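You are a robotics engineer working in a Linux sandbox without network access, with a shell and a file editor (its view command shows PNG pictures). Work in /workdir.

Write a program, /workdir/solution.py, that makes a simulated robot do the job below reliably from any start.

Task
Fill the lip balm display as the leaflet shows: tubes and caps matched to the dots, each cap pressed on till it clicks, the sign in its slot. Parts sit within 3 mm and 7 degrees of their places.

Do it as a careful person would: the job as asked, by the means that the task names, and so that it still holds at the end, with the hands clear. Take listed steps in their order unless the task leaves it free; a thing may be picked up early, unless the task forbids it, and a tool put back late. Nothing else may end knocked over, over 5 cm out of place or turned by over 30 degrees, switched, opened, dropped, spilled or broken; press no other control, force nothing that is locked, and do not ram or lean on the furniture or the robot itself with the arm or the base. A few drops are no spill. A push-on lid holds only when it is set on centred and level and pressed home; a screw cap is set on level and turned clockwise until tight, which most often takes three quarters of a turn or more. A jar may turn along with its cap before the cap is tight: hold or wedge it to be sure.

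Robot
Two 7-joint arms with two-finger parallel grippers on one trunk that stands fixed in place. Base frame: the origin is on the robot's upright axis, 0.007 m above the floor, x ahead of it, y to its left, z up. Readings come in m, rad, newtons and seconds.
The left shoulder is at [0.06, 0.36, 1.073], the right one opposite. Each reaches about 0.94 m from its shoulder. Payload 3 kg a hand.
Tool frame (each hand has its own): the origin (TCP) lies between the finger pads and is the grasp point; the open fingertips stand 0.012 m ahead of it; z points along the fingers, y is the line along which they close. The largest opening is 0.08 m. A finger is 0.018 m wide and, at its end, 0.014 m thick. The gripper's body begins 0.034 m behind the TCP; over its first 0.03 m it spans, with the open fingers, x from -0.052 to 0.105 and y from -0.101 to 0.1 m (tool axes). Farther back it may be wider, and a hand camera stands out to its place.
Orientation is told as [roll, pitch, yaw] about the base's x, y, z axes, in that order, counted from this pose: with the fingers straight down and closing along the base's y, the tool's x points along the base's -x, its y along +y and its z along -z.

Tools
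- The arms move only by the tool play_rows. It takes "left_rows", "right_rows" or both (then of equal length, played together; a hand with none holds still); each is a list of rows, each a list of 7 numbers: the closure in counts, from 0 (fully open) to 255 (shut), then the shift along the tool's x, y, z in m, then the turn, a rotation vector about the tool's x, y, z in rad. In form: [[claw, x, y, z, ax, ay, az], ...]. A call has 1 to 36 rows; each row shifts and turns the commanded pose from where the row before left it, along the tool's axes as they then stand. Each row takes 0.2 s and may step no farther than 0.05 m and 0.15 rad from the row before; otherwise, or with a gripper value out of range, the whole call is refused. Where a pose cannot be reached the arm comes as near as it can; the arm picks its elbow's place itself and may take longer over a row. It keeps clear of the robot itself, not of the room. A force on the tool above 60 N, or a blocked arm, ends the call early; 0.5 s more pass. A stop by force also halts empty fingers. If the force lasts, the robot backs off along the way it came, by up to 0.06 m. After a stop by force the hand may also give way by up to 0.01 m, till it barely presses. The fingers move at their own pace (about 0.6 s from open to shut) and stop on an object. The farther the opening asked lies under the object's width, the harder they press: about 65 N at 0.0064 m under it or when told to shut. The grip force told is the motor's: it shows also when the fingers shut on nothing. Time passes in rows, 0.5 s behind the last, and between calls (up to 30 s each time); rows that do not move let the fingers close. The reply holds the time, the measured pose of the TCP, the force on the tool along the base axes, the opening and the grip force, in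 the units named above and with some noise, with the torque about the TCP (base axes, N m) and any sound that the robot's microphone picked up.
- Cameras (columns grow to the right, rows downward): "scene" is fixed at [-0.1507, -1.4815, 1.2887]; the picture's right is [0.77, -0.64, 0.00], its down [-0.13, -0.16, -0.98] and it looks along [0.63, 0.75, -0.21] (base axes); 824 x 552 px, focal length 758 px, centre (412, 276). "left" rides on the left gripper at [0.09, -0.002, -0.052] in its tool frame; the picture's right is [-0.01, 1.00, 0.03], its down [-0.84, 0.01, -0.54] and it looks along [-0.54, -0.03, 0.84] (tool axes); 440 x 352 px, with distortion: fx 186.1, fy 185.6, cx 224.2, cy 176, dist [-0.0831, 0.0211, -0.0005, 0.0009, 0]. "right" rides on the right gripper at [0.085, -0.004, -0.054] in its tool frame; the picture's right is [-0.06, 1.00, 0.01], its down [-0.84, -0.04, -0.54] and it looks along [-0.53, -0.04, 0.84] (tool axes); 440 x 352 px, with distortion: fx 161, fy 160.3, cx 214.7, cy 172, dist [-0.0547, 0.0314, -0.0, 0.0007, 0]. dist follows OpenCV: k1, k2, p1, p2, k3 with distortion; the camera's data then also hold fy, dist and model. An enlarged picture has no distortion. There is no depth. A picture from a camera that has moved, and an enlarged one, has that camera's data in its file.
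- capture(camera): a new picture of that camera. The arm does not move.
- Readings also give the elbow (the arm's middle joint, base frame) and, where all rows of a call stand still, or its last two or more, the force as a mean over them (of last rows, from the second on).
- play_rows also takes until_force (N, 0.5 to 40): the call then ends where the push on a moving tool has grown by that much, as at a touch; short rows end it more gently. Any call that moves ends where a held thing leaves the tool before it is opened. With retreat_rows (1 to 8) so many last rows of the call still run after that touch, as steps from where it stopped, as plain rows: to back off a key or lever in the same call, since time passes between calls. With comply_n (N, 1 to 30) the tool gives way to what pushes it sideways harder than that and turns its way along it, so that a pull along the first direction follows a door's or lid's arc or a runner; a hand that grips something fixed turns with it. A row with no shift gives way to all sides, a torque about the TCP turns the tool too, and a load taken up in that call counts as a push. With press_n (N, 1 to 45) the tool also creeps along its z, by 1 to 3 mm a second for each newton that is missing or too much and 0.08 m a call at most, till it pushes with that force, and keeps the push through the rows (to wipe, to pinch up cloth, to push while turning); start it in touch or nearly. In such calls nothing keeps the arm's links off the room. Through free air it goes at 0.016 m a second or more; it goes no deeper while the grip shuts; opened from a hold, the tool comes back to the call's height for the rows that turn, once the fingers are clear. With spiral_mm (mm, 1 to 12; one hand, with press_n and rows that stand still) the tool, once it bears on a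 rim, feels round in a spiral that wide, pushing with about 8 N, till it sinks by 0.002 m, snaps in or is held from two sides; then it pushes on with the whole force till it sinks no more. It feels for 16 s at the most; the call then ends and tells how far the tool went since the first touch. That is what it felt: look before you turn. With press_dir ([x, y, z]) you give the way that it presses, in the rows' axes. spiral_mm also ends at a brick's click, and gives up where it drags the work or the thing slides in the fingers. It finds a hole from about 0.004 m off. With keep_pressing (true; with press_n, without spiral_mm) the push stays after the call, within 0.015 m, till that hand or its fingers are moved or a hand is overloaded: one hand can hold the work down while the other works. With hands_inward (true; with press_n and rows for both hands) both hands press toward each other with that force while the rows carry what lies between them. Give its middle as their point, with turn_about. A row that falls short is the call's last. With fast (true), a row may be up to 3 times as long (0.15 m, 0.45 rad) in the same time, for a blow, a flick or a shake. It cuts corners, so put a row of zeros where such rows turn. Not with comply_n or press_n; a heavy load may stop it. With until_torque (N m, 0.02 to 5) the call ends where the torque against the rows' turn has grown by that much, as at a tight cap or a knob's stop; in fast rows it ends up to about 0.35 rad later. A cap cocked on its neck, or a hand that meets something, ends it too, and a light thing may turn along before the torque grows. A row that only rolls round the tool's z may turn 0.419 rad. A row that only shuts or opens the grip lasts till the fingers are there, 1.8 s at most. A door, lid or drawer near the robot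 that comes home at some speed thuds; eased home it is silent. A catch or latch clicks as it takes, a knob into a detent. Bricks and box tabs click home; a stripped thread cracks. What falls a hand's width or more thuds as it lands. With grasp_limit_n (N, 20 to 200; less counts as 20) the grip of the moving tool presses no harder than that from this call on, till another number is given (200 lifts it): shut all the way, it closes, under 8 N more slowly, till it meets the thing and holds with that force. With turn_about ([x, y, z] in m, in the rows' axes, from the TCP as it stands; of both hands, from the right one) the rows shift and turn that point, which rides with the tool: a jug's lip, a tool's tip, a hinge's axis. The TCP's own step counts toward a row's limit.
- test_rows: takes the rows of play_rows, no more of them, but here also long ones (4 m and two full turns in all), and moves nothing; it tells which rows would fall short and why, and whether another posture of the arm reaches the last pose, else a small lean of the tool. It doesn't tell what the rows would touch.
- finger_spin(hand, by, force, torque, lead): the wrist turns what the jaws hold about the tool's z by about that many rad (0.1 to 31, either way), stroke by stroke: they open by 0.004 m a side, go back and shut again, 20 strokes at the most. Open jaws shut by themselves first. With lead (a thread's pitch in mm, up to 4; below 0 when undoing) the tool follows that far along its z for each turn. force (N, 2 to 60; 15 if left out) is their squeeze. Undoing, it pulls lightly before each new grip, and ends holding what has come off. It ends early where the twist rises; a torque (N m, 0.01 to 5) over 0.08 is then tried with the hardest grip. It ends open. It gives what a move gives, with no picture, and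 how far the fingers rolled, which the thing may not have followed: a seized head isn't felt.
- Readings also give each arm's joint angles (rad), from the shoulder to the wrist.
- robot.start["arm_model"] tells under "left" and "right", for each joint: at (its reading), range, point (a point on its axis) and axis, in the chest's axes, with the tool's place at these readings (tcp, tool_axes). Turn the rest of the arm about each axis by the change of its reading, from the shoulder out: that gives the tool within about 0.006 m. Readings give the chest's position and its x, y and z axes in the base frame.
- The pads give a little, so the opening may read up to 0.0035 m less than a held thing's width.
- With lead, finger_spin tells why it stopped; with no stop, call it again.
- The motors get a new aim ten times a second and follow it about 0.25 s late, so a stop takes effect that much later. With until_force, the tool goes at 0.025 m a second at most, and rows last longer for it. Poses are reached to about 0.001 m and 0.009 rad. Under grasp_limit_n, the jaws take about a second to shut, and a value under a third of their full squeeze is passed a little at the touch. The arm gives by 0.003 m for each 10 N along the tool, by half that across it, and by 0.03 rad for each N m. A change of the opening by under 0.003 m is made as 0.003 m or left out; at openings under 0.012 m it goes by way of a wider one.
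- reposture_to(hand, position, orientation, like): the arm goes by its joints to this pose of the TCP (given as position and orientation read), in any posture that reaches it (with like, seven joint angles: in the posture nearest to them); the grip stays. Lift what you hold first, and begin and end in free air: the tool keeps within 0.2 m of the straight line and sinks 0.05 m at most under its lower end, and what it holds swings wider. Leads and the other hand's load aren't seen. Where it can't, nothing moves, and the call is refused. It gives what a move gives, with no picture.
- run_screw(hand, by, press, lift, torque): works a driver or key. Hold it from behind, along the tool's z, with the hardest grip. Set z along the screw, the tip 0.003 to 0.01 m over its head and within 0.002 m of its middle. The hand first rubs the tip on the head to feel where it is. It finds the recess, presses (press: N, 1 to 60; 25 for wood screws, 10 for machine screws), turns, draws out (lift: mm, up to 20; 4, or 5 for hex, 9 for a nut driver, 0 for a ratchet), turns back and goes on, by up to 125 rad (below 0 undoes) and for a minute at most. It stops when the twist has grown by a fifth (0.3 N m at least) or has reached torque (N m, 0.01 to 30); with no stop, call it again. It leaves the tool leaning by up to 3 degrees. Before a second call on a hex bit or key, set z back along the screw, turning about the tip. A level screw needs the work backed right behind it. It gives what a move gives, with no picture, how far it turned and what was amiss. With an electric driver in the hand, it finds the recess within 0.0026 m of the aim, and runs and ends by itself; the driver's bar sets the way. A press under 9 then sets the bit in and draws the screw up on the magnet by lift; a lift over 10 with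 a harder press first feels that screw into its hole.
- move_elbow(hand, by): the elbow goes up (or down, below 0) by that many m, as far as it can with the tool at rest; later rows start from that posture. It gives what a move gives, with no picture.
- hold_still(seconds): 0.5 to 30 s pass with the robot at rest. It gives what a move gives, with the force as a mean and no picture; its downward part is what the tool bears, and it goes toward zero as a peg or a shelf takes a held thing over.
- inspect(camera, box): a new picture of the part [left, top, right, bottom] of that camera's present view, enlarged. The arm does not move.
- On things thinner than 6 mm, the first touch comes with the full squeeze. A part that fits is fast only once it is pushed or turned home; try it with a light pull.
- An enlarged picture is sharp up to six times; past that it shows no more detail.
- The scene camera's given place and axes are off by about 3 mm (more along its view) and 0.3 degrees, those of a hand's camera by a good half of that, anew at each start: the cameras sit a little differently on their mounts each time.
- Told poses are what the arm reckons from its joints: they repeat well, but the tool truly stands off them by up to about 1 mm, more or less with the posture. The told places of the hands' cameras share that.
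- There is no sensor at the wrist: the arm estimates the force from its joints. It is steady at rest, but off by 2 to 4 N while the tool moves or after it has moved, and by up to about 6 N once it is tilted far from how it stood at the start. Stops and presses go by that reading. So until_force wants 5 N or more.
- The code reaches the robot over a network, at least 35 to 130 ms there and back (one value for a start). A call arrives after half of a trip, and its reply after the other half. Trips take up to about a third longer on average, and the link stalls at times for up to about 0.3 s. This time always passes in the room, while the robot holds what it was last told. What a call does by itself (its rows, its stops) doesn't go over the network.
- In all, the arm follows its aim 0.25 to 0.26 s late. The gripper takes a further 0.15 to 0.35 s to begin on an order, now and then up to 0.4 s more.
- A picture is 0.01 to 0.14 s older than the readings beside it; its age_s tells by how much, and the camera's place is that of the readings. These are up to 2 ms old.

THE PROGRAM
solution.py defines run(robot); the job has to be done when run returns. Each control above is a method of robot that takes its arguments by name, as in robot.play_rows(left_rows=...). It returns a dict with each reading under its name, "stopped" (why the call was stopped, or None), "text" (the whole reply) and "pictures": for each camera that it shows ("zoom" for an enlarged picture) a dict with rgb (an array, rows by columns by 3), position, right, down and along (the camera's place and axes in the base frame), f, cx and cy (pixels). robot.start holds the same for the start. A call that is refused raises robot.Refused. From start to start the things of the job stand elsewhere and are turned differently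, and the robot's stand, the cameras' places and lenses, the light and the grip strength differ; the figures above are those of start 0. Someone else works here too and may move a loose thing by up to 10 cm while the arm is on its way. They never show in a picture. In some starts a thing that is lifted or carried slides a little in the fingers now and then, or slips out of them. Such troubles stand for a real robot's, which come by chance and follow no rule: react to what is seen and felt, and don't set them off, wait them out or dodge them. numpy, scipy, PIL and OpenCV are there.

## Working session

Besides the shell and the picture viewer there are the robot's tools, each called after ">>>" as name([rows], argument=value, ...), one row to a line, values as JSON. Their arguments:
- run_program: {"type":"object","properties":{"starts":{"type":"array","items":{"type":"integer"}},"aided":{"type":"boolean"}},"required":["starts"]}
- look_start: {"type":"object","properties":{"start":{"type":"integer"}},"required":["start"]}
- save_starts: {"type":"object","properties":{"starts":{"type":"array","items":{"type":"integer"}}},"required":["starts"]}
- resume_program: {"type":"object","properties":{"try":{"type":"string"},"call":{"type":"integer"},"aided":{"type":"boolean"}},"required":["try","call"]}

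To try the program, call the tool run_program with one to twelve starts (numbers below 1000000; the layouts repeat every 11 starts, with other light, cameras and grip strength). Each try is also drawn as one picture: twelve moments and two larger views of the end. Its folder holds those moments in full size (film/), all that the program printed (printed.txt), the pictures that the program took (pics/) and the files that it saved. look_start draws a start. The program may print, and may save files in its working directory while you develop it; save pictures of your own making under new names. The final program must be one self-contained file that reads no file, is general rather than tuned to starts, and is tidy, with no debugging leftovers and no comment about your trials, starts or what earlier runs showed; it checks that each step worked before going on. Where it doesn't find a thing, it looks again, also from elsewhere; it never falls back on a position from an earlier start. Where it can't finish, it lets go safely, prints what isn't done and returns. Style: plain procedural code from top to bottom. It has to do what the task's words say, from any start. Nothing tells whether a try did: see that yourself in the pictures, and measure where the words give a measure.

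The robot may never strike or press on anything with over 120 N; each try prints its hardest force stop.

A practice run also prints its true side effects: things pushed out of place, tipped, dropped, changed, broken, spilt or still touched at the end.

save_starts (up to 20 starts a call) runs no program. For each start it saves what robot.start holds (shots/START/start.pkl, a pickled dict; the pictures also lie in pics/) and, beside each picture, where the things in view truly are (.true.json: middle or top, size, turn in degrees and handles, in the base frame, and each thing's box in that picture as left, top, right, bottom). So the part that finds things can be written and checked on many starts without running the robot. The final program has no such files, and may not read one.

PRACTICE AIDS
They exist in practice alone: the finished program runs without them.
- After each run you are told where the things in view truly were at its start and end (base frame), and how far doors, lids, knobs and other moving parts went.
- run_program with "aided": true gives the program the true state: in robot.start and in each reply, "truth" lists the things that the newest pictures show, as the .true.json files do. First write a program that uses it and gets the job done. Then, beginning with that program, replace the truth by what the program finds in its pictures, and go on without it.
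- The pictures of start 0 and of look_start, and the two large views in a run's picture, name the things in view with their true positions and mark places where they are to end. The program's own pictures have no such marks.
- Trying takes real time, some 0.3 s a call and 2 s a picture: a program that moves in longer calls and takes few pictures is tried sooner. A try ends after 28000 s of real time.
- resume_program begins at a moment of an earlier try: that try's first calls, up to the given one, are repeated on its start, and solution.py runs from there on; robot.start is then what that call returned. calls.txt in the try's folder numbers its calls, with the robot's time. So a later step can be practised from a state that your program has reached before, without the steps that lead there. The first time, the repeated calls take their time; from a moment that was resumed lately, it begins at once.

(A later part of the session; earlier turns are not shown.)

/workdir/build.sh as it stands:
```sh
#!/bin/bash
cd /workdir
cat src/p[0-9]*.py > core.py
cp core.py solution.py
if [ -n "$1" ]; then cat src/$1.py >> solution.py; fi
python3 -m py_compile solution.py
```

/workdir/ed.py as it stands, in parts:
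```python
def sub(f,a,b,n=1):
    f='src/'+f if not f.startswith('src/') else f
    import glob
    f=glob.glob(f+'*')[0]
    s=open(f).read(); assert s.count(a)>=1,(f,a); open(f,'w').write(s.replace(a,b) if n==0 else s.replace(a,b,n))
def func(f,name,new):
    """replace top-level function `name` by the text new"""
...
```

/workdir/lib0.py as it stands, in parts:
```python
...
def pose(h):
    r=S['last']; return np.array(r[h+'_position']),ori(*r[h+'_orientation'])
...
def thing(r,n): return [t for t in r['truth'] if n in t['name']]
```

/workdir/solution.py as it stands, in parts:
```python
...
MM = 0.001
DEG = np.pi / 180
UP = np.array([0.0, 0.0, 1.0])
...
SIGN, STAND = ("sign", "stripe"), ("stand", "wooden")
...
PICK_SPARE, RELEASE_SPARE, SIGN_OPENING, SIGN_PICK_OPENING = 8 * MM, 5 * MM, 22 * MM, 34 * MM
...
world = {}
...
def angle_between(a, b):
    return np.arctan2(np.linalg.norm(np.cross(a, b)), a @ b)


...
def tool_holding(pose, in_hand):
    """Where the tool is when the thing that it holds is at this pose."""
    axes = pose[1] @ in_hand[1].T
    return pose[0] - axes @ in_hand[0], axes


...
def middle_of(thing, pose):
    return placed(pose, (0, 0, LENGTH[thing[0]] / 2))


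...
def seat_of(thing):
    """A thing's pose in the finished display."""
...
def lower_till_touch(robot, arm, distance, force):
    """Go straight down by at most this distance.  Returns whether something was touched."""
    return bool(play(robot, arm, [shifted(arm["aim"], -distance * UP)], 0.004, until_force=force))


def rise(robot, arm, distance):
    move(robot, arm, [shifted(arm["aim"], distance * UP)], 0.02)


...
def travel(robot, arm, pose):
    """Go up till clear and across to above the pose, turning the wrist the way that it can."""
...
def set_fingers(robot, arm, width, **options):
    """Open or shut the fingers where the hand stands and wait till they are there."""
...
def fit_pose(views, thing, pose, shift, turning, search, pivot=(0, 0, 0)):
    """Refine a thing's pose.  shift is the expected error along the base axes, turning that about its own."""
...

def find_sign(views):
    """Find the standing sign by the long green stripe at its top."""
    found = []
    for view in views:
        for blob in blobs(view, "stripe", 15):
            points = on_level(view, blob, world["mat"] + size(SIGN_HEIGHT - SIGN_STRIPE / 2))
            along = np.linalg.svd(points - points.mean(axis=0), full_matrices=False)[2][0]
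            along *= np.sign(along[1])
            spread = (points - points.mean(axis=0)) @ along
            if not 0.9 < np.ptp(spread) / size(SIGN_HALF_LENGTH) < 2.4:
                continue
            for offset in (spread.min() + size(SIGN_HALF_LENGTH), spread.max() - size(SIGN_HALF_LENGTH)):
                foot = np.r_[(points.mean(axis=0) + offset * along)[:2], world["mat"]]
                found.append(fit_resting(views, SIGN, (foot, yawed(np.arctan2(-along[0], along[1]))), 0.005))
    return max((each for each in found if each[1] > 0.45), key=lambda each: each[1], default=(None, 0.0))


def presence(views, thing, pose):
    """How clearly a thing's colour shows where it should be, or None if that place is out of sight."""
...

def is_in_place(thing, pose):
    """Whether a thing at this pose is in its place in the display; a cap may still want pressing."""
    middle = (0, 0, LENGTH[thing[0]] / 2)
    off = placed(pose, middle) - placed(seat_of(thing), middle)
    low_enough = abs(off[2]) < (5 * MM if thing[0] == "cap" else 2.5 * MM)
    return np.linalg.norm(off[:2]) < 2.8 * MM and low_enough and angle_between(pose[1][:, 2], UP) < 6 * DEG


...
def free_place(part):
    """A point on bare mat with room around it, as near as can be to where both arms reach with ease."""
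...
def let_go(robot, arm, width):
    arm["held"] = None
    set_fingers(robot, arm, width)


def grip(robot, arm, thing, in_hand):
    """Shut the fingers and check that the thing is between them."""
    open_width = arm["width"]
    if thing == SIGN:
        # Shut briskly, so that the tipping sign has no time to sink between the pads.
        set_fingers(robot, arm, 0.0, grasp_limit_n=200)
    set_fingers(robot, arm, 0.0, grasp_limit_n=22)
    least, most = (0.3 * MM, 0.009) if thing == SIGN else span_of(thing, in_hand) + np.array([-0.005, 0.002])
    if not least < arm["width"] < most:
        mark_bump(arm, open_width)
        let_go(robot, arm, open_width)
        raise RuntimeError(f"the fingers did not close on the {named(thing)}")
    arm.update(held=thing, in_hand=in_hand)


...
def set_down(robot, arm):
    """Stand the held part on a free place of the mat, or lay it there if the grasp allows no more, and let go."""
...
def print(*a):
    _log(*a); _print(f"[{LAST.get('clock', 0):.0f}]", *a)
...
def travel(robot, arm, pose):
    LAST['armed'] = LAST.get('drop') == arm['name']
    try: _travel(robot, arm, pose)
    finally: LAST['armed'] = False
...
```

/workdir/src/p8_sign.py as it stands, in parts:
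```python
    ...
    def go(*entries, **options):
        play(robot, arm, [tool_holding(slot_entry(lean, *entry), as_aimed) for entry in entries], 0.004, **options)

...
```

```bash
cd /workdir && cat src/p8*.py src/p9*.py src/debug.py; cat ed.py
```

```text
# ---------------------------------------------------------------- putting in the sign

def pick_sign(robot):
    """Pinch the sign and draw it straight up.  If it binds in its holder, ease it to and fro."""
    cost, arm, grasp, in_hand = plan_sign()
    if cost == np.inf:
        raise RuntimeError("no grasp was found for the sign")
    approach(robot, arm, SIGN, grasp, SIGN_PICK_OPENING)
    grip(robot, arm, SIGN, in_hand)
    pinch, backward = arm["aim"], world["loose"].pop(SIGN)[1][:, 0]
    for ease in (0, 0.003, -0.003, 0.006):
        start = shifted(pinch, ease * backward)
        play(robot, arm, [start, shifted(start, 0.018 * UP)], 0.004, still=2)
        if arm["width"] < 3.2 * MM and arm["at"][0][2] > pinch[0][2] + 0.014:
            return
    play(robot, arm, [pinch], 0.004)
    let_go(robot, arm, SIGN_PICK_OPENING)
    raise RuntimeError("the sign sticks in its holder")


def watch(robot, watcher, point):
    """Put the free hand's camera in front of the sign that has its lower edge at this point."""
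    place = point + (-0.255, watcher["side"] * 0.11, 0.135)
    watcher["claw"] = 0
    travel(robot, watcher, (place, tool_axes(np.arctan2(*(point - place)[1::-1]), 0.25)))


def view_of_sign(robot, arm, pose):
    """A picture of the sign and the stand.  Its camera is shifted to agree with the stand's known pose."""
    view = look_at(robot, arm, [(STAND, world["stand"]), (SIGN, pose)], 0.008)
    seen, share = fit_pose([view], STAND, world["stand"], 0.003, (0, 0, 0.01), 0.004)
    if share < 0.5:
        raise RuntimeError("the stand is not seen")
    view["eye"] = view["eye"] + seat_of(SIGN)[0] - placed(seen, (SLOT_X, 0, SLOT_TOP - SLOT_DEPTH))
    return view


def measure_sign_in_hand(arm, view):
    """Find from the front how the sign sits between the pads, which may have let it slide or turn."""
    before, hidden = held_pose(arm), hidden_test(SIGN)
    x, y, z = before[1].T

    def adjusted(pose, numbers):
        return shifted(turned_about(pose, arm["at"][0], numbers[2] * x), numbers[0] * y + numbers[1] * z)

    results = []
    for swing, slide in product((0, -10, 10, -20, 20, -32, 32), (0, -8, -16, 6)):
        start = adjusted(before, (0, slide * MM, swing * DEG))
        numbers, share, _ = fit_outline([view], lambda n, _: sign_outline(adjusted(start, n), view, True),
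                                        (0.006, 0.005, 0.1), 0.01, hidden)
        results.append((share, adjusted(start, numbers)))
        if share > 0.7:
            break
    share, pose = max(results, key=lambda each: each[0])
    if share < 0.4:
        raise RuntimeError("the sign is not seen in the hand")
    arm["in_hand"] = in_frame(arm["at"], pose)


def near_end(arm):
    """Which of the held sign's ends is on the side of the hand's camera: 1 for the left one, -1 for the right one."""
    return np.sign(arm["in_hand"][1][0, 1])


def measure_near_end(arm, view):
    """Correct the sign's place across its face by the end that the holding hand sees edge on."""
    before, end = held_pose(arm), near_end(arm) * SIGN_HALF_LENGTH
    x = before[1][:, 0]

    def outline(numbers, _):
        return [line(*placed(shifted(before, (numbers[0] + face * numbers[1]) * x), [(face, end, 1), (face, end, 6)]),
                     face * x, "light", 10) for face in (-1.2, 1.2)]

    if abs((view["eye"] - before[0]) @ before[1][:, 1]) > size(SIGN_HALF_LENGTH + 8):
        numbers, share, count = fit_outline([view], outline, (1.5 * MM, 0.2 * MM), 0.003, hidden_test(SIGN))
        if share > 0.7 and count > 12:
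            arm["in_hand"] = in_frame(arm["at"], shifted(before, numbers[0] * x))


def corner_depths(robot, arm):
    """Look how deep in the slot the held sign's two lower corners are."""
    measure_sign_in_hand(arm, view_of_sign(robot, other_arm(arm), held_pose(arm)))
    ends = placed(held_pose(arm), [(0, -SIGN_HALF_LENGTH, 0), (0, SIGN_HALF_LENGTH, 0)])
    return slot_entry(0, 0)[0][2] - ends[:, 2]


def hand_over(robot, giver):
    """Pass the sign to the other hand in free air."""
    taker = other_arm(giver)
    park(robot, taker)
    travel(robot, giver, tool_holding((np.array([0.69, 0, world["mat"]]), np.eye(3)), giver["in_hand"]))
    watch(robot, taker, held_pose(giver)[0])
    measure_sign_in_hand(giver, look_at(robot, taker, [(SIGN, held_pose(giver))], 0.025))
    park(robot, taker)
    _, in_hand = plan_take_over(giver)
    if in_hand is None:
        raise RuntimeError("there is no room for the other hand on the sign")
    grasp = tool_holding(held_pose(giver), in_hand)
    taker["claw"] = claw_for(SIGN_OPENING)
    travel(robot, taker, drawn_back(grasp, 0.05))
    play(robot, taker, [grasp], 0.004, until_force=8)
    if np.linalg.norm(taker["at"][0] - grasp[0]) > 4 * MM:
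        raise RuntimeError("the other hand did not reach the sign")
    grip(robot, taker, SIGN, in_hand)
    let_go(robot, giver, SIGN_OPENING)
    move(robot, giver, [drawn_back(giver["aim"], 0.05)], 0.01)
    park(robot, giver)


def carry_sign(robot, arm):
    """Bring the held sign over its slot, with the other hand watching.  Returns the lean that the reach calls for."""
    park(robot, other_arm(arm))
    for _ in range(3):
        cost, lean = best_lean(arm, arm["in_hand"], obstacles(seat_of(SIGN)[0], SIGN))
        if cost == np.inf:
            break
        travel(robot, arm, tool_holding(slot_entry(lean, 0), arm["in_hand"]))
        if check_stand(look_at(robot, arm, [(STAND, world["stand"])], 0.04)):
            move(robot, arm, [tool_holding(slot_entry(lean, -0.03), arm["in_hand"])], 0.02)
            watch(robot, other_arm(arm), seat_of(SIGN)[0])
            corner_depths(robot, arm)
            return lean
    raise RuntimeError("the slot is out of reach")


def enter_slot(robot, arm, lean, aside):
    """Put one corner into the slot, bring it to the slot's end, then level the sign and lower it.

    Returns whether it went in; if not, it is lifted clear again.
    """
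    dip, depth = near_end(arm) * 4 * DEG, depth_at(lean)
    move(robot, arm, [tool_holding(slot_entry(lean, -0.008, dip, 0.003), arm["in_hand"])], 0.01)
    view = look_at(robot, arm, [(STAND, world["stand"])])
    if not check_stand(view):
        raise RuntimeError("the stand has moved")
    corner_depths(robot, arm)
    measure_near_end(arm, view)
    start = shifted(slot_entry(lean, -0.003, dip, 0.003), aside * world["stand"][1][:, 0])
    move(robot, arm, [tool_holding(shifted(start, 0.002 * UP), arm["in_hand"])])
    corner = (0, near_end(arm) * SIGN_HALF_LENGTH, 0)
    play(robot, arm, [shifted(arm["aim"], placed(start, corner) - placed(held_pose(arm), corner))], still=2)
    as_aimed = in_frame(arm["aim"], slot_entry(lean, -0.003, dip, 0.003))

    def go(*entries, **options):
        play(robot, arm, [tool_holding(slot_entry(lean, *entry), as_aimed) for entry in entries], 0.004, **options)

    go((0.005, dip, 0.003), until_force=6)
    depths = corner_depths(robot, arm)
    if depths.max() > 2.5 * MM:
        go((0.005, dip, -0.8 * MM), (0.006, dip / 2, -0.8 * MM))
        go((min(depth, 0.009),), (depth + 0.003 * (lean < 4 * DEG),), until_force=7)
        depths = corner_depths(robot, arm)
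        if depths.min() > 0.5 * depth and depths.max() > depth - 4 * MM:
            return True
    move(robot, arm, [shifted(arm["aim"], (max(depths.max(), 0) + 0.008) * start[1][:, 2])], 0.01)
    return False


def insert_sign(robot, arm):
    """Stand the held sign in its slot and let go."""
    lean = carry_sign(robot, arm)
    if not any(enter_slot(robot, arm, lean, aside * MM) for aside in (0, 0, -1.3, 1.3, -2.6, 2.6)):
        raise RuntimeError("the sign would not go into its slot")
    world["loose"][SIGN] = held_pose(arm)
    let_go(robot, arm, SIGN_OPENING)
    move(robot, arm, [shifted(arm["aim"], 0.035 * slot_entry(lean, 0)[1][:, 2])], 0.01)


def confirm_sign(robot):
    """Look whether the sign stands right in its slot.  If not it stays a loose thing, to be taken again."""
    views = [view_of_sign(robot, arm, world["loose"][SIGN]) for arm in arms.values()]
    fits = [fit_pose(views, SIGN, start, (0.003, 0.002, 0.008), (0.03, 0.15, 0.02), 0.008)
            for start in (world["loose"][SIGN], seat_of(SIGN))]
    pose, share = max(fits, key=lambda each: each[1])
    if share < 0.4:
        raise RuntimeError("the sign is not seen in its slot")
    world["loose"][SIGN] = pose
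    if is_in_place(SIGN, pose):
        del world["loose"][SIGN]
        world["done"].add(SIGN)


# ---------------------------------------------------------------- the job

def is_finished(thing):
    return thing in world["done"] and (thing[0] != "cap" or thing in world["clicked"])


def unfinished():
    """What is still to do in each of the leaflet's steps, leaving out the steps that are complete."""
    steps = [[thing for thing in step if not is_finished(thing)] for step in LEAFLET_STEPS]
    return [step for step in steps if step]


def work_on(robot, things):
    """Take one of these things a stage further toward its place."""
    holder = next((arm for arm in arms.values() if arm["held"]), None)
    unpressed = [thing for thing in things if thing in world["done"]]
    found = [thing for thing in things if thing in world["loose"]]
    if holder and holder["held"] == SIGN:
        at_slot, _ = best_lean(holder, holder["in_hand"], obstacles(seat_of(SIGN)[0], SIGN))
        if at_slot > least_slot_cost() + HANDOVER_COST:
            hand_over(robot, holder)
        else:
            insert_sign(robot, holder)
            confirm_sign(robot)
    elif holder and holder["held"] in things and holder["tries_left"]:
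        holder["tries_left"] -= 1
        fit_part(robot, holder)
    elif holder:
        set_down(robot, holder)
    elif unpressed:
        press_cap(robot, unpressed[0])
    elif found == [SIGN]:
        pick_sign(robot)
    elif found:
        pick_part(robot, sorted(found, key=lambda thing: thing not in world["relayed"]))
    else:
        raise RuntimeError("not found: " + ", ".join(named(thing) for thing in things))


def draw_back(robot):
    """Lift both hands and take them back from the work."""
    for arm in sorted(arms.values(), key=lambda each: each["at"][0][0]):
        try:
            park(robot, arm)
        except (RuntimeError, robot.Refused) as trouble:
            print("Trouble while drawing back:", trouble)


def run(robot):
    # The mat's height and the kit's scale begin as rough guesses, which the first survey replaces.
    world.update(mat=0.75, scale=1.0, stand=None, surveyed=False, far=0.0, clicks=0,
                 loose={}, done=set(), clicked=set(), relayed=[], missed=[], bumps=[])
    start_arms(robot)
    fewest_left, stages, troubles = np.inf, 0, 0
    while stages < 40 and troubles < 10:
        try:
            if not world["surveyed"]:
                for arm in arms.values():
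                    if not arm["camera_shift"].any() and not arm["held"]:
                        calibrate_camera(robot, arm)
                survey(robot)
            if not unfinished():
                break
            work_on(robot, unfinished()[0])
        except (RuntimeError, robot.Refused) as trouble:
            print("Trouble:", trouble)
            world["surveyed"], troubles = False, troubles + 1
            draw_back(robot)
        stages += 1
        if sum(map(len, unfinished())) < fewest_left:
            fewest_left, stages, troubles = sum(map(len, unfinished())), 0, 0
    for arm in arms.values():
        if arm["held"] and arm["held"] != SIGN:
            try:
                set_down(robot, arm)
            except (RuntimeError, robot.Refused) as trouble:
                print("Trouble while setting down:", trouble)
    draw_back(robot)
    missing = [named(thing) for step in unfinished() for thing in step]
    print("Not done: " + ", ".join(missing) if missing else "The display is filled.")


# ================================================================ DEBUG (not part of the final program)
import pickle, time, traceback, copy
np.set_printoptions(precision=2, suppress=True, linewidth=200)
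SNAPS, TRUTHS, LAST = [], [], {}
LOG, MOVES = open('log.txt', 'w'), open('moves.txt', 'w')
_print = print
def _log(*a): _print(f"[{LAST.get('clock', 0):.0f}]", *a, file=LOG, flush=True)
def print(*a):
    _log(*a); _print(f"[{LAST.get('clock', 0):.0f}]", *a)
_note = note
def note(reply):
    LAST['clock'], LAST['reply'] = reply['clock'], reply
    if 'truth' in reply: LAST['truth'] = reply['truth']
    first = reply['text'].split('\n')
    odd = [l for l in first if any(k in l.lower() for k in ('snap', 'click', 'thud', 'sound', 'short', 'left the', 'leaves', 'crack', 'heard'))]
    if odd: _log('   REPLY', [l[:200] for l in odd])
    elif reply['stopped'] and 'force on the tool changed' not in reply['stopped']: _log('   STOP', reply['stopped'])
    _note(reply)
_look = look
def look(robot, arm, points, margin=0.01):
    v = _look(robot, arm, points, margin)
    SNAPS.append(copy.deepcopy(({k: x for k, x in world.items() if k != 'views'}, arms, arm['name'], traceback.extract_stack()[-3].name + '>' + traceback.extract_stack()[-2].name, LAST.get('clock'))))
    TRUTHS.append(LAST.get('truth'))
    return v
def _wrap(name, show):
    f = globals()[name]
    def g(*a, **k):
        r = f(*a, **k)
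        try:
            s = show(r, *a, **k)
            if s: _log(name, f'#{len(SNAPS) - 1}', s)
        except Exception as e: _log(name, 'show failed', repr(e))
        return r
    globals()[name] = g
def _survey_errors():
    T = LAST.get('all', {})
    out = []
    for th, p in world['loose'].items():
        c = placed(p, (0, 0, LENGTH[th[0]] / 2))
        ts = [np.array(t['centre']) for t in T.values() if th[0] in t['name']]
        if ts:
            e = min(np.linalg.norm(c - t) for t in ts)
            if e > 0.003: out.append((th, round(float(e) * 1e3, 1)))
    return out
def _tool(arm, pose):
    if pose is None: return 'None'
    z = pose[1][:, 2]
    return f"{arm['name']} p={pose[0] * 1e3} spin={np.degrees(sum(wrist_turn(arm, pose))):.0f} tilt={np.degrees(angle_between(z, -UP)):.0f} stretch={stretch(arm, pose[0], z):.3f}"
def _inhand(arm):
    p, R = arm['in_hand']; return f"in_hand={p * 1e3} ang={np.degrees(np.arctan2(R[0, 2], -R[2, 2])):.1f}"
_wrap('calibrate_camera', lambda r, robot, arm: f"{arm['name']} {arm['camera_shift'] * 1e3}")
_survey = survey
def survey(robot):
    LAST['all'] = {}
    _survey(robot)
_wrap('survey', lambda r, robot: f"mat={world['mat']:.4f} k={world['scale']:.4f} stand={world['stand'][0] * 1e3} {np.degrees(yaw_of(world['stand'][1])):.1f} loose={len(world['loose'])} lying={[t for t, p in world['loose'].items() if not is_upright(p)]} errors={_survey_errors()}")
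_wrap('plan_part', lambda r, thing, goal: f"{thing} {'mat' if goal[0][0] else 'seat'} cost={r[0]:.1f} {_tool(r[1], r[2])}")
_wrap('plan_press', lambda r, cap: f"{cap} cost={r[0]:.1f} {_tool(r[1], r[2])}")
_wrap('plan_sign', lambda r: f"cost={r[0]:.1f} {_tool(r[1], r[2])} {r[3][0] * 1e3} slot={best_lean(r[1], r[3], obstacles(seat_of(SIGN)[0], SIGN))}")
_wrap('take', lambda r, robot, arm, thing, in_hand=None: f"{thing} w={arm['width'] * 1e3:.1f} {_inhand(arm)}")
def _err(thing, pose):
    T = LAST.get('truth')
    if not T: return ''
    T = T['things'] if isinstance(T, dict) else T
    c = placed(pose, (0, 0, LENGTH[thing[0]] / 2))
    T = [t for t in T if thing[0] in t['name']]
    if not T: return ' no truth'
    t = min(T, key=lambda t: np.linalg.norm(c - t['centre']))
    return f" err={(c - t['centre']) * 1e3} true tilt={t.get('tilt')} mine={np.degrees(angle_between(pose[1][:, 2], UP)):.1f}"
_wrap('measure_in_hand', lambda r, arm, view: f'{r} ' + _inhand(arm) + _err(arm['held'], held_pose(arm)))
_wrap('measure_sign_in_hand', lambda r, arm, view: f"{_inhand(arm)}" + _err(SIGN, held_pose(arm)))
_wrap('measure_near_end', lambda r, arm, view: f"{_inhand(arm)}")
_wrap('corner_depths', lambda r, robot, arm: f"{r * 1e3} at {(held_pose(arm)[0] - slot_entry(0, 0)[0]) @ world['stand'][1] * 1e3} F={arm['force']}")
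_wrap('plan_take_over', lambda r, giver: f"cost={r[0]:.1f} {_tool(other_arm(giver), tool_holding(held_pose(giver), r[1]))} giver {_tool(giver, giver['at'])}")
_wrap('hand_over', lambda r, robot, giver: f"w={other_arm(giver)['width']}")
_wrap('enter_slot', lambda r, robot, arm, lean, aside: f"{r} lean={lean / DEG:.0f} aside={aside}")
_wrap('line_up', lambda r, robot, arm: f"off={(held_pose(arm)[0] - r) * 1e3} vs seat={(r - mouth_of(arm['held'])) * 1e3} {_tool(arm, arm['at'])}")
_wrap('push_in', lambda r, robot, arm, mouth, depth: f"{r} off={(held_pose(arm)[0] - mouth) / world['scale'] * 1e3} F={arm['force']}")
_wrap('find_things', lambda r, views, last: f'{r:.2f} views={len(views)}')
_wrap('set_down', lambda r, robot, arm: f"{world['loose'][world['relayed'][-1]][0] * 1e3}")
_wrap('insert_sign', lambda r, robot, arm: f"{(world['loose'][SIGN][0] - seat_of(SIGN)[0]) @ world['stand'][1] * 1e3} F={arm['force']}")
_wrap('pick_sign', lambda r, robot: str([(a['width'], a['force']) for a in arms.values() if a['held']]))
_wrap('find_clutter', lambda r, views: f'{len(r)}')
_wrap('is_wound_up', lambda r, arm: r and f"{arm['name']} {arm['joints']}")
_wrap('carry_over', lambda r, robot, arm, goals: len(goals) > 1 and f"{r[0][0] * 1e3} axis={r[0][1][:, 2]} {_tool(arm, r[1])}")
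_wrap('feel_in', lambda r, robot, arm: 'spiral')
_wrap('confirm_seated', lambda r, robot, arm, thing: f"{thing} {(r[0] - seat_of(thing)[0]) * 1e3} {np.degrees(r[1][:2, 2])}")
_wrap('press_cap', lambda r, robot, cap: f"{cap} ok")
_wrap('confirm_sign', lambda r, robot: 'done' if SIGN in world['done'] else f"not right {(world['loose'][SIGN][0] - seat_of(SIGN)[0]) * 1e3} {np.degrees(world['loose'][SIGN][1][:2, 2])}")
_play = play
def play(robot, arm, poses, step=0.046, still=0, **options):
    want = (poses or [arm['aim']])[-1]
    try: r = _play(robot, arm, poses, step, still, **options)
    finally:
        rep = LAST['reply']; st = traceback.extract_stack()
        extra = [l for l in rep['text'].split('\n') if not l.startswith(('left_', 'right_', 'clock', 'chest'))]
        _print(f"[{LAST['clock']:.1f}] {'>'.join(s.name for s in st[-4:-1] if s.name != 'g')} {arm['name'][0]} at={arm['at'][0] * 1e3} miss={(arm['at'][0] - want[0]) * 1e3} {np.degrees(Rotation.from_matrix(arm['at'][1] @ want[1].T).as_rotvec()).round(1)} F={arm['force']} T={np.array(rep[arm['name'] + '_ft_torque'])} w={arm['width'] * 1e3:.1f} g={rep[arm['name'] + '_gripper_force']} q={np.array(rep[arm['name'] + '_joint angles'])} {extra}", file=MOVES, flush=True)
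    if 'press_n' in options: _log('   press', options['press_n'], arm['force'], arm['at'][0] * 1e3)
    return r
_run = run
class _Robot:
    def __init__(self, robot): self.robot = robot
    def __getattr__(self, name): return getattr(self.robot, name)
    def inspect(self, **k):
        r = self.robot.inspect(**k)
        LAST['truth'] = T = r.get('truth')
        if T:
            for t in (T['things'] if isinstance(T, dict) else T): LAST.setdefault('all', {})[t['name'], tuple(t['centre'])] = t
        return r
def run(robot):
    t = time.time()
    try: _run(_Robot(robot))
    finally:
        pickle.dump(SNAPS, open('snaps.pkl', 'wb')); pickle.dump(TRUTHS, open('truths.pkl', 'wb')); _log('real', round(time.time() - t), 'cpu', round(time.process_time()), 'pictures', len(SNAPS))
# deliberate drops (development only)
DROPS = {}
_take2 = take
def take(robot, arm, thing, in_hand=None):
    _take2(robot, arm, thing)
    LAST['takes'] = LAST.get('takes', 0) + 1
    if DROPS.get('when', lambda n, thing: False)(LAST['takes'], thing): LAST['drop'] = arm['name']
_travel = travel
def travel(robot, arm, pose):
    LAST['armed'] = LAST.get('drop') == arm['name']
    try: _travel(robot, arm, pose)
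    finally: LAST['armed'] = False
def _play_rows(self, **k):
    key = str(LAST.get('drop')) + '_rows'
    if not (LAST.get('armed') and key in k): return self.robot.play_rows(**k)
    rng = LAST.setdefault('rng', np.random.default_rng(int(world['mat'] * 1e7) + DROPS.get('seed', 0)))
    LAST['drop'] = None
    rows = [list(r) for r in k[key]]
    i = int(rng.integers(1, max(min(len(rows) - 4, 26), 2)))
    rows = rows[:i + 3]
    for r in rows[i:]: r[0] = 170
    r = dict(self.robot.play_rows(**{key: rows + [[170] + [0] * 6] * 2 + [[255] + [0] * 6] * 3}))
    r['stopped'] = 'the held thing left the tool (test)'; r['text'] += '\nthe held thing left the tool (test)'
    _log('DROP at', np.array(r[key[:-5] + '_position']) * 1e3)
    return r
_Robot.play_rows = _play_rows
def sub(f,a,b,n=1):
    f='src/'+f if not f.startswith('src/') else f
    import glob
    f=glob.glob(f+'*')[0]
    s=open(f).read(); assert s.count(a)>=1,(f,a); open(f,'w').write(s.replace(a,b) if n==0 else s.replace(a,b,n))
def func(f,name,new):
    """replace top-level function `name` by the text new"""
    import glob,re
    f=glob.glob('src/'+f+'*')[0]; s=open(f).read()
    a=s.index(f'\ndef {name}(')+1
    m=re.search(r'\n\n\n(?=def |# ---)',s[a:]); b=a+m.start() if m else len(s)-1
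    new=new.strip('\n')
    if not new: open(f,'w').write(s[:a]+s[b+3:]); return
    open(f,'w').write(s[:a]+new+s[b:])
```

```bash
cd /workdir && cat lg.sh mv.sh tl.py; ls runs | tail -30; ls runs/025* | head -30
```

```text
#!/bin/bash
# lg.sh run from to : log lines between robot times
awk -v a=${2:-0} -v b=${3:-99999} '{t=substr($1,2,length($1)-2)+0; if(t>=a&&t<=b) print}' runs/$1/log.txt | grep -v "   press" | cut -c1-${W:-175}
#!/bin/bash
awk -v a=${2:-0} -v b=${3:-99999} '{t=substr($1,2,length($1)-2)+0; if(t>=a&&t<=b) print}' runs/$1/moves.txt | sed -E 's/ q=\[[^]]*\]//; s/"(left|right) joints allow[^"]*"//g; s/ +/ /g' | cut -c1-${W:-190}
"""timeline of the true stand/sign positions"""
import sys,pickle,numpy as np,snap
r=sys.argv[1]; T=pickle.load(open(f'runs/{r}/truths.pkl','rb')); S=snap.run(r)[0]; last={}
for i,(t,s) in enumerate(zip(T,S)):
    for x in t or []:
        k=x['name'][-5:]
        if k in ('stand',' sign') and (k not in last or np.linalg.norm(np.subtract(last[k],x['centre']))>0.0015):
            last[k]=x['centre']; print(i,round(s[4]),s[3],k,x['centre'],x['yaw'],x['tilt'])
017_start8
018_start8
019_start10
020_start10
020_start3
020_start6
020_start8
021_start0
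021_start1
021_start2
021_start4
021_start5
021_start9
022_start22
022_start23
022_start24
022_start25
022_start26
022_start27
022_start28
022_start29
022_start30
022_start31
023_start29
024_start28
025_start21
025_start25
025_start28
025_start29
025_start30
runs/025_start21:
calls.txt
film
film.png
log.txt
moves.txt
pics
printed.txt
snaps.pkl
solution.py
truths.pkl

runs/025_start25:
calls.txt
film
film.png
log.txt
moves.txt
pics
printed.txt
snaps.pkl
solution.py
truths.pkl

runs/025_start28:
calls.txt
film
film.png
log.txt
moves.txt
```

```bash
cd /workdir && ./lg.sh 025_start29 0 120 | head -30; python3 tl.py 025_start29 | head; grep -n "pick_sign" runs/025_start29/moves.txt | sed -E 's/ q=\[[^]]*\]//; s/"(left|right) joints allow[^"]*"//g; s/ +/ /g' | cut -c1-200 | head -20
```

```text
[2] calibrate_camera #0 left [ 1.34 -1.53 -2.01]
[5] calibrate_camera #1 right [-5.33  0.92  3.23]
[15] find_things #13 0.69 views=12
[15] find_clutter #13 0
[15] survey #13 mat=0.7416 k=0.9781 stand=[778.85  -1.62 740.98] 13.1 loose=15 lying=[] errors=[(('sign', 'stripe'), 3.6), (('tube', 'pink'), 3.1)]
[15] plan_sign #13 cost=14.7 right p=[ 874.95 -279.96  813.86] spin=88 tilt=16 stretch=0.683 [-48.91   0.    73.83] slot=(np.float64(12.526801749555595), 0.20943951023931956)
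[42] pick_sign #15 [(0.0025, array([ 1. , -0.5,  0. ]))]
[50] measure_sign_in_hand #16 in_hand=[-52.82   0.    71.43] ang=1.2 err=[ 0.55  2.04 -0.1 ] true tilt=1 mine=1.4
[53] plan_take_over #16 cost=1.9 left p=[689.78  53.01 983.33] spin=-90 tilt=29 stretch=0.582 giver right p=[689.4 -48.8 980.1] spin=90 tilt=0 stretch=0.624
[74] hand_over #16 w=0.0025
[84] measure_sign_in_hand #19 in_hand=[-7.44 -0.   89.9 ] ang=-30.1 err=[-1.05  1.22 -0.69] true tilt=0 mine=0.2
[84] corner_depths #19 [-29.09 -29.46] at [ 0.   -0.36 29.27] F=[ 1.4  2.6 -0.1]
[86] measure_sign_in_hand #21 in_hand=[-7.69 -0.   90.09] ang=-29.9 err=[-0.28  1.16 -0.74] true tilt=4 mine=4.0
[86] corner_depths #21 [-18.15  -8.52] at [-0.15 -2.27 13.34] F=[0.7 0.7 0.2]
[86] measure_near_end #21 in_hand=[-7.69  0.15 90.09] ang=-29.9
[89] measure_sign_in_hand #22 in_hand=[-7.58  0.15 90.33] ang=-30.0 err=[-0.44  0.66 -1.39] true tilt=4 mine=4.1
[89] corner_depths #22 [-4.55  5.16] at [ 0.56 -3.   -0.31] F=[1.6 1.1 1.7]
[92] measure_sign_in_hand #23 in_hand=[-7.83  0.15 90.32] ang=-29.9 err=[-0.54  1.31 -0.85] true tilt=0 mine=0.0
[92] corner_depths #23 [17.91 17.85] at [  0.27  -0.23 -17.88] F=[0.5 1.1 6.3]
[92] enter_slot #23 True lean=0 aside=0.0
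[97] insert_sign #23 [ 0.27 -0.23 -0.27] F=[ 0.7  1.  -1.6]
[97] confirm_sign #25 not right [-1.56 -0.46 -0.71] [-1.76 -0.1 ]
[97] plan_sign #25 cost=1.7 left p=[823.73  57.23 854.03] spin=-77 tilt=30 stretch=0.684 [-7.14 -0.   88.84] slot=(np.float64(1.069380014811032e-05), 0.0)
[102] Trouble: the red cap is no longer where it was
[118] find_things #38 0.00 views=12
0 2 g>calibrate_camera stand [0.779, -0.002, 0.771] -77.0 0
0 2 g>calibrate_camera  sign [0.881, -0.231, 0.785] 88.0 0
16 50 hand_over>look_at stand [0.793, -0.004, 0.771] -75.0 0
16 50 hand_over>look_at  sign [0.689, 0.001, 0.952] 90.0 1
17 76 carry_sign>look_at  sign [0.825, 0.007, 0.951] 103.0 0
18 78 carry_sign>look_at  sign [0.838, 0.007, 0.95] 105.0 0
19 84 view_of_sign>look_at  sign [0.839, 0.007, 0.872] 105.0 0
20 86 enter_slot>look_at  sign [0.838, 0.008, 0.856] 105.0 4
22 89 view_of_sign>look_at  sign [0.839, 0.008, 0.843] 105.0 4
23 92 view_of_sign>look_at  sign [0.839, 0.007, 0.825] 105.0 0
9:[32.7] pick_sign>approach>move r at=[ 875. -279.7 844.2] miss=[0.05 0.26 0.34] [-0.1 -0.1 0.1] F=[0.9 0.3 0.4] T=[ 0.15 0.14 -0.21] w=34.5 g=0.0 []
10:[33.7] pick_sign>approach r at=[ 879.5 -280.7 839.5] miss=[ 0.18 -0.32 -0.36] [-0.1 0. -0.2] F=[-0.1 0.3 -0.6] T=[ 0.13 0.02 -0.02] w=34.5 g=0.0 []
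11:[35.7] pick_sign>approach>lower_till_touch r at=[ 879.7 -280.5 813.7] miss=[ 0.38 -0.12 -0.47] [-0.1 0. -0.2] F=[ 0.2 -1. 0.4] T=[ 0.15 -0.02 0.11] w=34.5 g=0.1 []
12:[37.2] pick_sign>grip>set_fingers r at=[ 878.2 -279.8 813.9] miss=[-1.5 0.7 0.2] [-0.1 0.9 0.5] F=[-3.4 -1.2 0.5] T=[0.26 0.36 0.15] w=4.7 g=25.8 []
13:[38.4] pick_sign>grip>set_fingers r at=[ 878.1 -279.8 814. ] miss=[-0.1 0. 0.1] [-0.1 0.9 0.5] F=[-3.2 -1.2 0.6] T=[0.25 0.38 0.16] w=4.7 g=26.3 []
14:[39.5] pick_sign>grip>set_fingers r at=[ 878.1 -279.8 814. ] miss=[-0.1 0. 0.1] [-0.1 0.9 0.5] F=[-3.3 -1.3 0.7] T=[0.24 0.4 0.16] w=4.7 g=26.3 []
15:[41.7] work_on>pick_sign r at=[ 879.9 -280.5 832.7] miss=[ 1.7 -0.7 0.8] [-0.1 0. 0.1] F=[ 1. -0.5 0. ] T=[ 0.14 0.03 -0.18] w=2.5 g=25.9 []
```

```bash
cd /workdir && for r in 025_start25 025_start21 025_start30 025_start28; do ./lg.sh $r 0 200 | grep -E "plan_sign|pick_sign|hand_over|confirm_sign|enter_slot"; python3 tl.py $r | head -5; done
```

```text
[15] plan_sign #13 cost=17.2 right p=[ 875.94 -145.1   810.25] spin=105 tilt=18 stretch=0.702 [-46.15   0.    69.86] slot=(inf, 0.0)
[43] pick_sign #15 [(0.0022, array([ 0.8, -2.2, -1.9]))]
[74] hand_over #16 w=0.0022
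[95] enter_slot #23 True lean=3 aside=0.0
[98] confirm_sign #25 done
0 3 g>calibrate_camera stand [0.766, 0.146, 0.768] -104.0 0
0 3 g>calibrate_camera  sign [0.866, -0.101, 0.781] 105.0 0
16 50 hand_over>look_at stand [0.774, 0.146, 0.768] -103.0 0
16 50 hand_over>look_at  sign [0.691, -0.001, 0.947] 90.0 1
17 78 carry_sign>look_at  sign [0.805, 0.134, 0.947] 76.0 3
[15] plan_sign #13 cost=17.0 right p=[ 892.97 -275.47  822.2 ] spin=94 tilt=29 stretch=0.686 [-22.11   0.    87.2 ] slot=(np.float64(1.6921140637922147), 0.05235987755982989)
[42] pick_sign #15 [(0.0024, array([ 1.1,  0. , -0.4]))]
[61] enter_slot #21 True lean=3 aside=0.0
[66] confirm_sign #23 done
0 2 g>calibrate_camera stand [0.777, 0.019, 0.777] -93.0 0
0 2 g>calibrate_camera  sign [0.897, -0.224, 0.791] 91.0 0
16 47 carry_sign>look_at  sign [0.82, 0.018, 0.96] 87.0 4
17 52 view_of_sign>look_at  sign [0.821, 0.016, 0.882] 87.0 4
18 54 enter_slot>look_at  sign [0.821, 0.017, 0.863] 87.0 5
[16] plan_sign #13 cost=21.7 right p=[ 905.96 -212.05  808.46] spin=95 tilt=24 stretch=0.707 [-33.9    0.    76.84] slot=(inf, 0.0)
[44] pick_sign #15 [(0.0024, array([ 0.3,  2.4, -0.7]))]
[76] hand_over #16 w=0.0024
[94] enter_slot #22 True lean=0 aside=0.0
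[98] confirm_sign #24 done
0 2 g>calibrate_camera stand [0.806, 0.076, 0.766] -69.0 0
0 2 g>calibrate_camera  sign [0.904, -0.167, 0.78] 93.0 0
16 52 hand_over>look_at  sign [0.689, -0.001, 0.946] 90.0 5
17 80 carry_sign>look_at  sign [0.847, 0.092, 0.944] 111.0 0
18 86 view_of_sign>look_at  sign [0.847, 0.092, 0.864] 111.0 0
[21] plan_sign #15 cost=21.4 right p=[ 887.42 -159.76  811.6 ] spin=94 tilt=20 stretch=0.706 [-48.22   0.    72.84] slot=(inf, 0.0)
[54] pick_sign #17 [(0.0024, array([-0.9,  3.1, -0.2]))]
[86] hand_over #18 w=0.0024
[105] enter_slot #24 True lean=3 aside=0.0
[110] confirm_sign #26 done
0 2 g>calibrate_camera stand [0.785, 0.104, 0.767] -103.0 0
0 2 g>calibrate_camera  sign [0.887, -0.112, 0.781] 93.0 0
18 62 hand_over>look_at  sign [0.69, -0.002, 0.948] 90.0 1
19 90 carry_sign>look_at  sign [0.822, 0.096, 0.949] 77.0 3
20 96 view_of_sign>look_at  sign [0.827, 0.096, 0.869] 77.0 3
```

```bash
cd /workdir && cp -r src src_bak7 && cat > /tmp/e.py <<'EOF'
from ed import *
func('p5','is_in_place','''
def is_in_place(thing, pose):
    """Whether a thing at this pose is in its place in the display.  The sign may lean, a cap may want pressing."""
    off = middle_of(thing, pose) - middle_of(thing, seat_of(thing))
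    aside, above = np.multiply({"tube": (2.8, 2.5), "cap": (2.8, 5), "sign": (6, 2.5)}[thing[0]], MM)
    return np.linalg.norm(off[:2]) < aside and abs(off[2]) < above and angle_between(pose[1][:, 2], UP) < 6 * DEG
''')
sub('p5','''    """Find the standing sign by the long green stripe at its top."""
    found = []
''','''    """Find the sign in its slot, or where it stands on the mat, by the long green stripe at its top."""
    found = []
    if (presence(views, SIGN, seat_of(SIGN)) or 0) > 0.2:
        found.append(fit_in_slot(views, seat_of(SIGN)))
''')
sub('p5','''def find_sign(views):''','''def fit_in_slot(views, pose):
    """Refine the pose of a sign that is in its slot, where it may lean or hang on a corner."""
    return fit_pose(views, SIGN, pose, (0.003, 0.002, 0.008), (0.03, 0.15, 0.02), 0.008)


def find_sign(views):''')
sub('p8','''    fits = [fit_pose(views, SIGN, start, (0.003, 0.002, 0.008), (0.03, 0.15, 0.02), 0.008)
            for start in (world["loose"][SIGN], seat_of(SIGN))]
''','''    fits = [fit_in_slot(views, start) for start in (world["loose"][SIGN], seat_of(SIGN))]
''')
sub('p7','''        # Shut briskly, so that the tipping sign has no time to sink between the pads.
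        set_fingers(robot, arm, 0.0, grasp_limit_n=200)
''','''        # Briskly, so that the tipping sign has no time to sink between the pads, yet not with the whole force.
        set_fingers(robot, arm, 1.2 * MM, grasp_limit_n=200)
''')
open('src/p8_sign.py','a').write('''

def stand_sign_down(robot, arm):
    """Lower the held sign onto a free place of the mat and let go."""
    tool = tool_holding((free_place(SIGN), np.eye(3)), arm["in_hand"])
    travel(robot, arm, tool)
    lower_till_touch(robot, arm, arm["aim"][0][2] - tool[0][2] + 0.005, 6)
    let_go(robot, arm, SIGN_OPENING)
    rise(robot, arm, 0.035)
''')
sub('p9','''        if arm["held"] and arm["held"] != SIGN:
            try:
                set_down(robot, arm)
            except (RuntimeError, robot.Refused) as trouble:
                print("Trouble while setting down:", trouble)
''','''        try:
            if arm["held"] == SIGN:
                stand_sign_down(robot, arm)
            elif arm["held"]:
                set_down(robot, arm)
        except (RuntimeError, robot.Refused) as trouble:
            print("Trouble while setting down:", trouble)
''')
EOF
python3 - <<'EOF'
import sys; sys.path.insert(0,'/workdir')
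exec(open('/tmp/e.py').read())
EOF
./build.sh debug && echo 'LEAFLET_STEPS[:] = [[SIGN]]' >> solution.py
```

```text
(no output)
```

>>> run_program(starts=[29,25], aided=true)

```text
start 29: the program ran to its end; ended at 102 s after 66 calls; force stops 0; side effects: none; picture: runs/026_start29/film.png
truly, at the start (base frame, m): lip balm display stand middle [0.779, -0.002, 0.771], turned -77.0 degrees; open lip balm tube middle [0.77, 0.301, 0.773], turned 19.0 degrees; open lip balm tube middle [0.832, 0.223, 0.773], turned 135.0 degrees; open lip balm tube middle [0.816, 0.263, 0.773], turned -124.0 degrees; open lip balm tube middle [0.769, 0.25, 0.773], turned -51.0 degrees; open lip balm tube middle [0.763, 0.222, 0.773], turned 151.0 degrees; open lip balm tube middle [0.83, 0.172, 0.773], turned 88.0 degrees; open lip balm tube middle [0.817, 0.306, 0.773], turned 150.0 degrees; header sign middle [0.881, -0.231, 0.785], turned 88.0 degrees; lip balm cap middle [0.725, -0.225, 0.752], turned -6.0 degrees; lip balm cap middle [0.723, -0.276, 0.752], turned -68.0 degrees; lip balm cap middle [0.75, -0.15, 0.752], turned -78.0 degrees; lip balm cap middle [0.796, -0.292, 0.752], turned 21.0 degrees; lip balm cap middle [0.813, -0.269, 0.752], turned 102.0 degrees; lip balm cap middle [0.806, -0.15, 0.752], turned -61.0 degrees; lip balm cap middle [0.8, -0.19, 0.752], turned -128.0 degrees
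truly, at the end (base frame, m): lip balm display stand middle [0.793, -0.005, 0.771], turned -75.0 degrees; open lip balm tube middle [0.775, 0.298, 0.773], turned 20.0 degrees; open lip balm tube middle [0.839, 0.222, 0.773], turned 137.0 degrees; open lip balm tube middle [0.822, 0.262, 0.773], turned -123.0 degrees; open lip balm tube middle [0.775, 0.247, 0.773], turned -50.0 degrees; open lip balm tube middle [0.77, 0.219, 0.773], turned 153.0 degrees; open lip balm tube middle [0.839, 0.171, 0.773], turned 90.0 degrees; open lip balm tube middle [0.822, 0.304, 0.773], turned 151.0 degrees; header sign middle [0.836, 0.006, 0.825], turned 105.0 degrees; lip balm cap middle [0.745, -0.229, 0.752], turned -5.0 degrees; lip balm cap middle [0.746, -0.28, 0.752], turned -66.0 degrees; lip balm cap middle [0.769, -0.153, 0.752], turned -76.0 degrees; lip balm cap middle [0.819, -0.294, 0.752], turned 23.0 degrees; lip balm cap middle [0.836, -0.271, 0.752], turned 104.0 degrees; lip balm cap middle [0.824, -0.152, 0.752], turned -59.0 degrees; lip balm cap middle [0.82, -0.191, 0.752], turned -126.0 degrees
[102] The display is filled.

start 25: the program ran to its end; ended at 106 s after 65 calls; force stops 0; side effects: none; picture: runs/026_start25/film.png
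truly, at the start (base frame, m): lip balm display stand middle [0.766, 0.146, 0.768], turned -104.0 degrees; open lip balm tube middle [0.812, 0.296, 0.77], turned -9.0 degrees; open lip balm tube middle [0.797, 0.347, 0.77], turned -14.0 degrees; open lip balm tube middle [0.758, 0.278, 0.77], turned -57.0 degrees; open lip balm tube middle [0.796, 0.375, 0.77], turned 63.0 degrees; open lip balm tube middle [0.716, 0.385, 0.77], turned -31.0 degrees; open lip balm tube middle [0.73, 0.328, 0.77], turned 132.0 degrees; open lip balm tube middle [0.793, 0.423, 0.77], turned -102.0 degrees; header sign middle [0.866, -0.101, 0.781], turned 105.0 degrees; lip balm cap middle [0.749, -0.086, 0.75], turned -110.0 degrees; lip balm cap middle [0.838, -0.078, 0.75], turned 151.0 degrees; lip balm cap middle [0.827, -0.112, 0.75], turned -169.0 degrees; lip balm cap middle [0.825, -0.033, 0.75], turned -74.0 degrees; lip balm cap middle [0.755, -0.155, 0.75], turned 165.0 degrees; lip balm cap middle [0.83, -0.15, 0.75], turned 38.0 degrees; lip balm cap middle [0.742, -0.056, 0.75], turned 103.0 degrees
truly, at the end (base frame, m): lip balm display stand middle [0.773, 0.146, 0.768], turned -103.0 degrees; open lip balm tube middle [0.816, 0.297, 0.77], turned -8.0 degrees; open lip balm tube middle [0.8, 0.348, 0.77], turned -13.0 degrees; open lip balm tube middle [0.763, 0.278, 0.77], turned -56.0 degrees; open lip balm tube middle [0.799, 0.376, 0.77], turned 64.0 degrees; open lip balm tube middle [0.718, 0.385, 0.77], turned -30.0 degrees; open lip balm tube middle [0.734, 0.328, 0.77], turned 133.0 degrees; open lip balm tube middle [0.795, 0.424, 0.77], turned -101.0 degrees; header sign middle [0.814, 0.137, 0.819], turned 77.0 degrees; lip balm cap middle [0.759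, -0.086, 0.75], turned -109.0 degrees; lip balm cap middle [0.849, -0.076, 0.75], turned 152.0 degrees; lip balm cap middle [0.838, -0.11, 0.75], turned -168.0 degrees; lip balm cap middle [0.835, -0.031, 0.75], turned -73.0 degrees; lip balm cap middle [0.767, -0.155, 0.75], turned 166.0 degrees; lip balm cap middle [0.842, -0.148, 0.75], turned 39.0 degrees; lip balm cap middle [0.753, -0.056, 0.75], turned 104.0 degrees
[106] The display is filled.
```

```bash
cd /workdir && python3 - <<'EOF'
from ed import *
sub('p7','''        # Briskly, so that the tipping sign has no time to sink between the pads, yet not with the whole force.
        set_fingers(robot, arm, 1.2 * MM, grasp_limit_n=200)
''','''        # Shut briskly, so that the tipping sign has no time to sink between the pads.
        set_fingers(robot, arm, 0.0, grasp_limit_n=200)
''')
EOF
./build.sh debug
```

```text
(no output)
```

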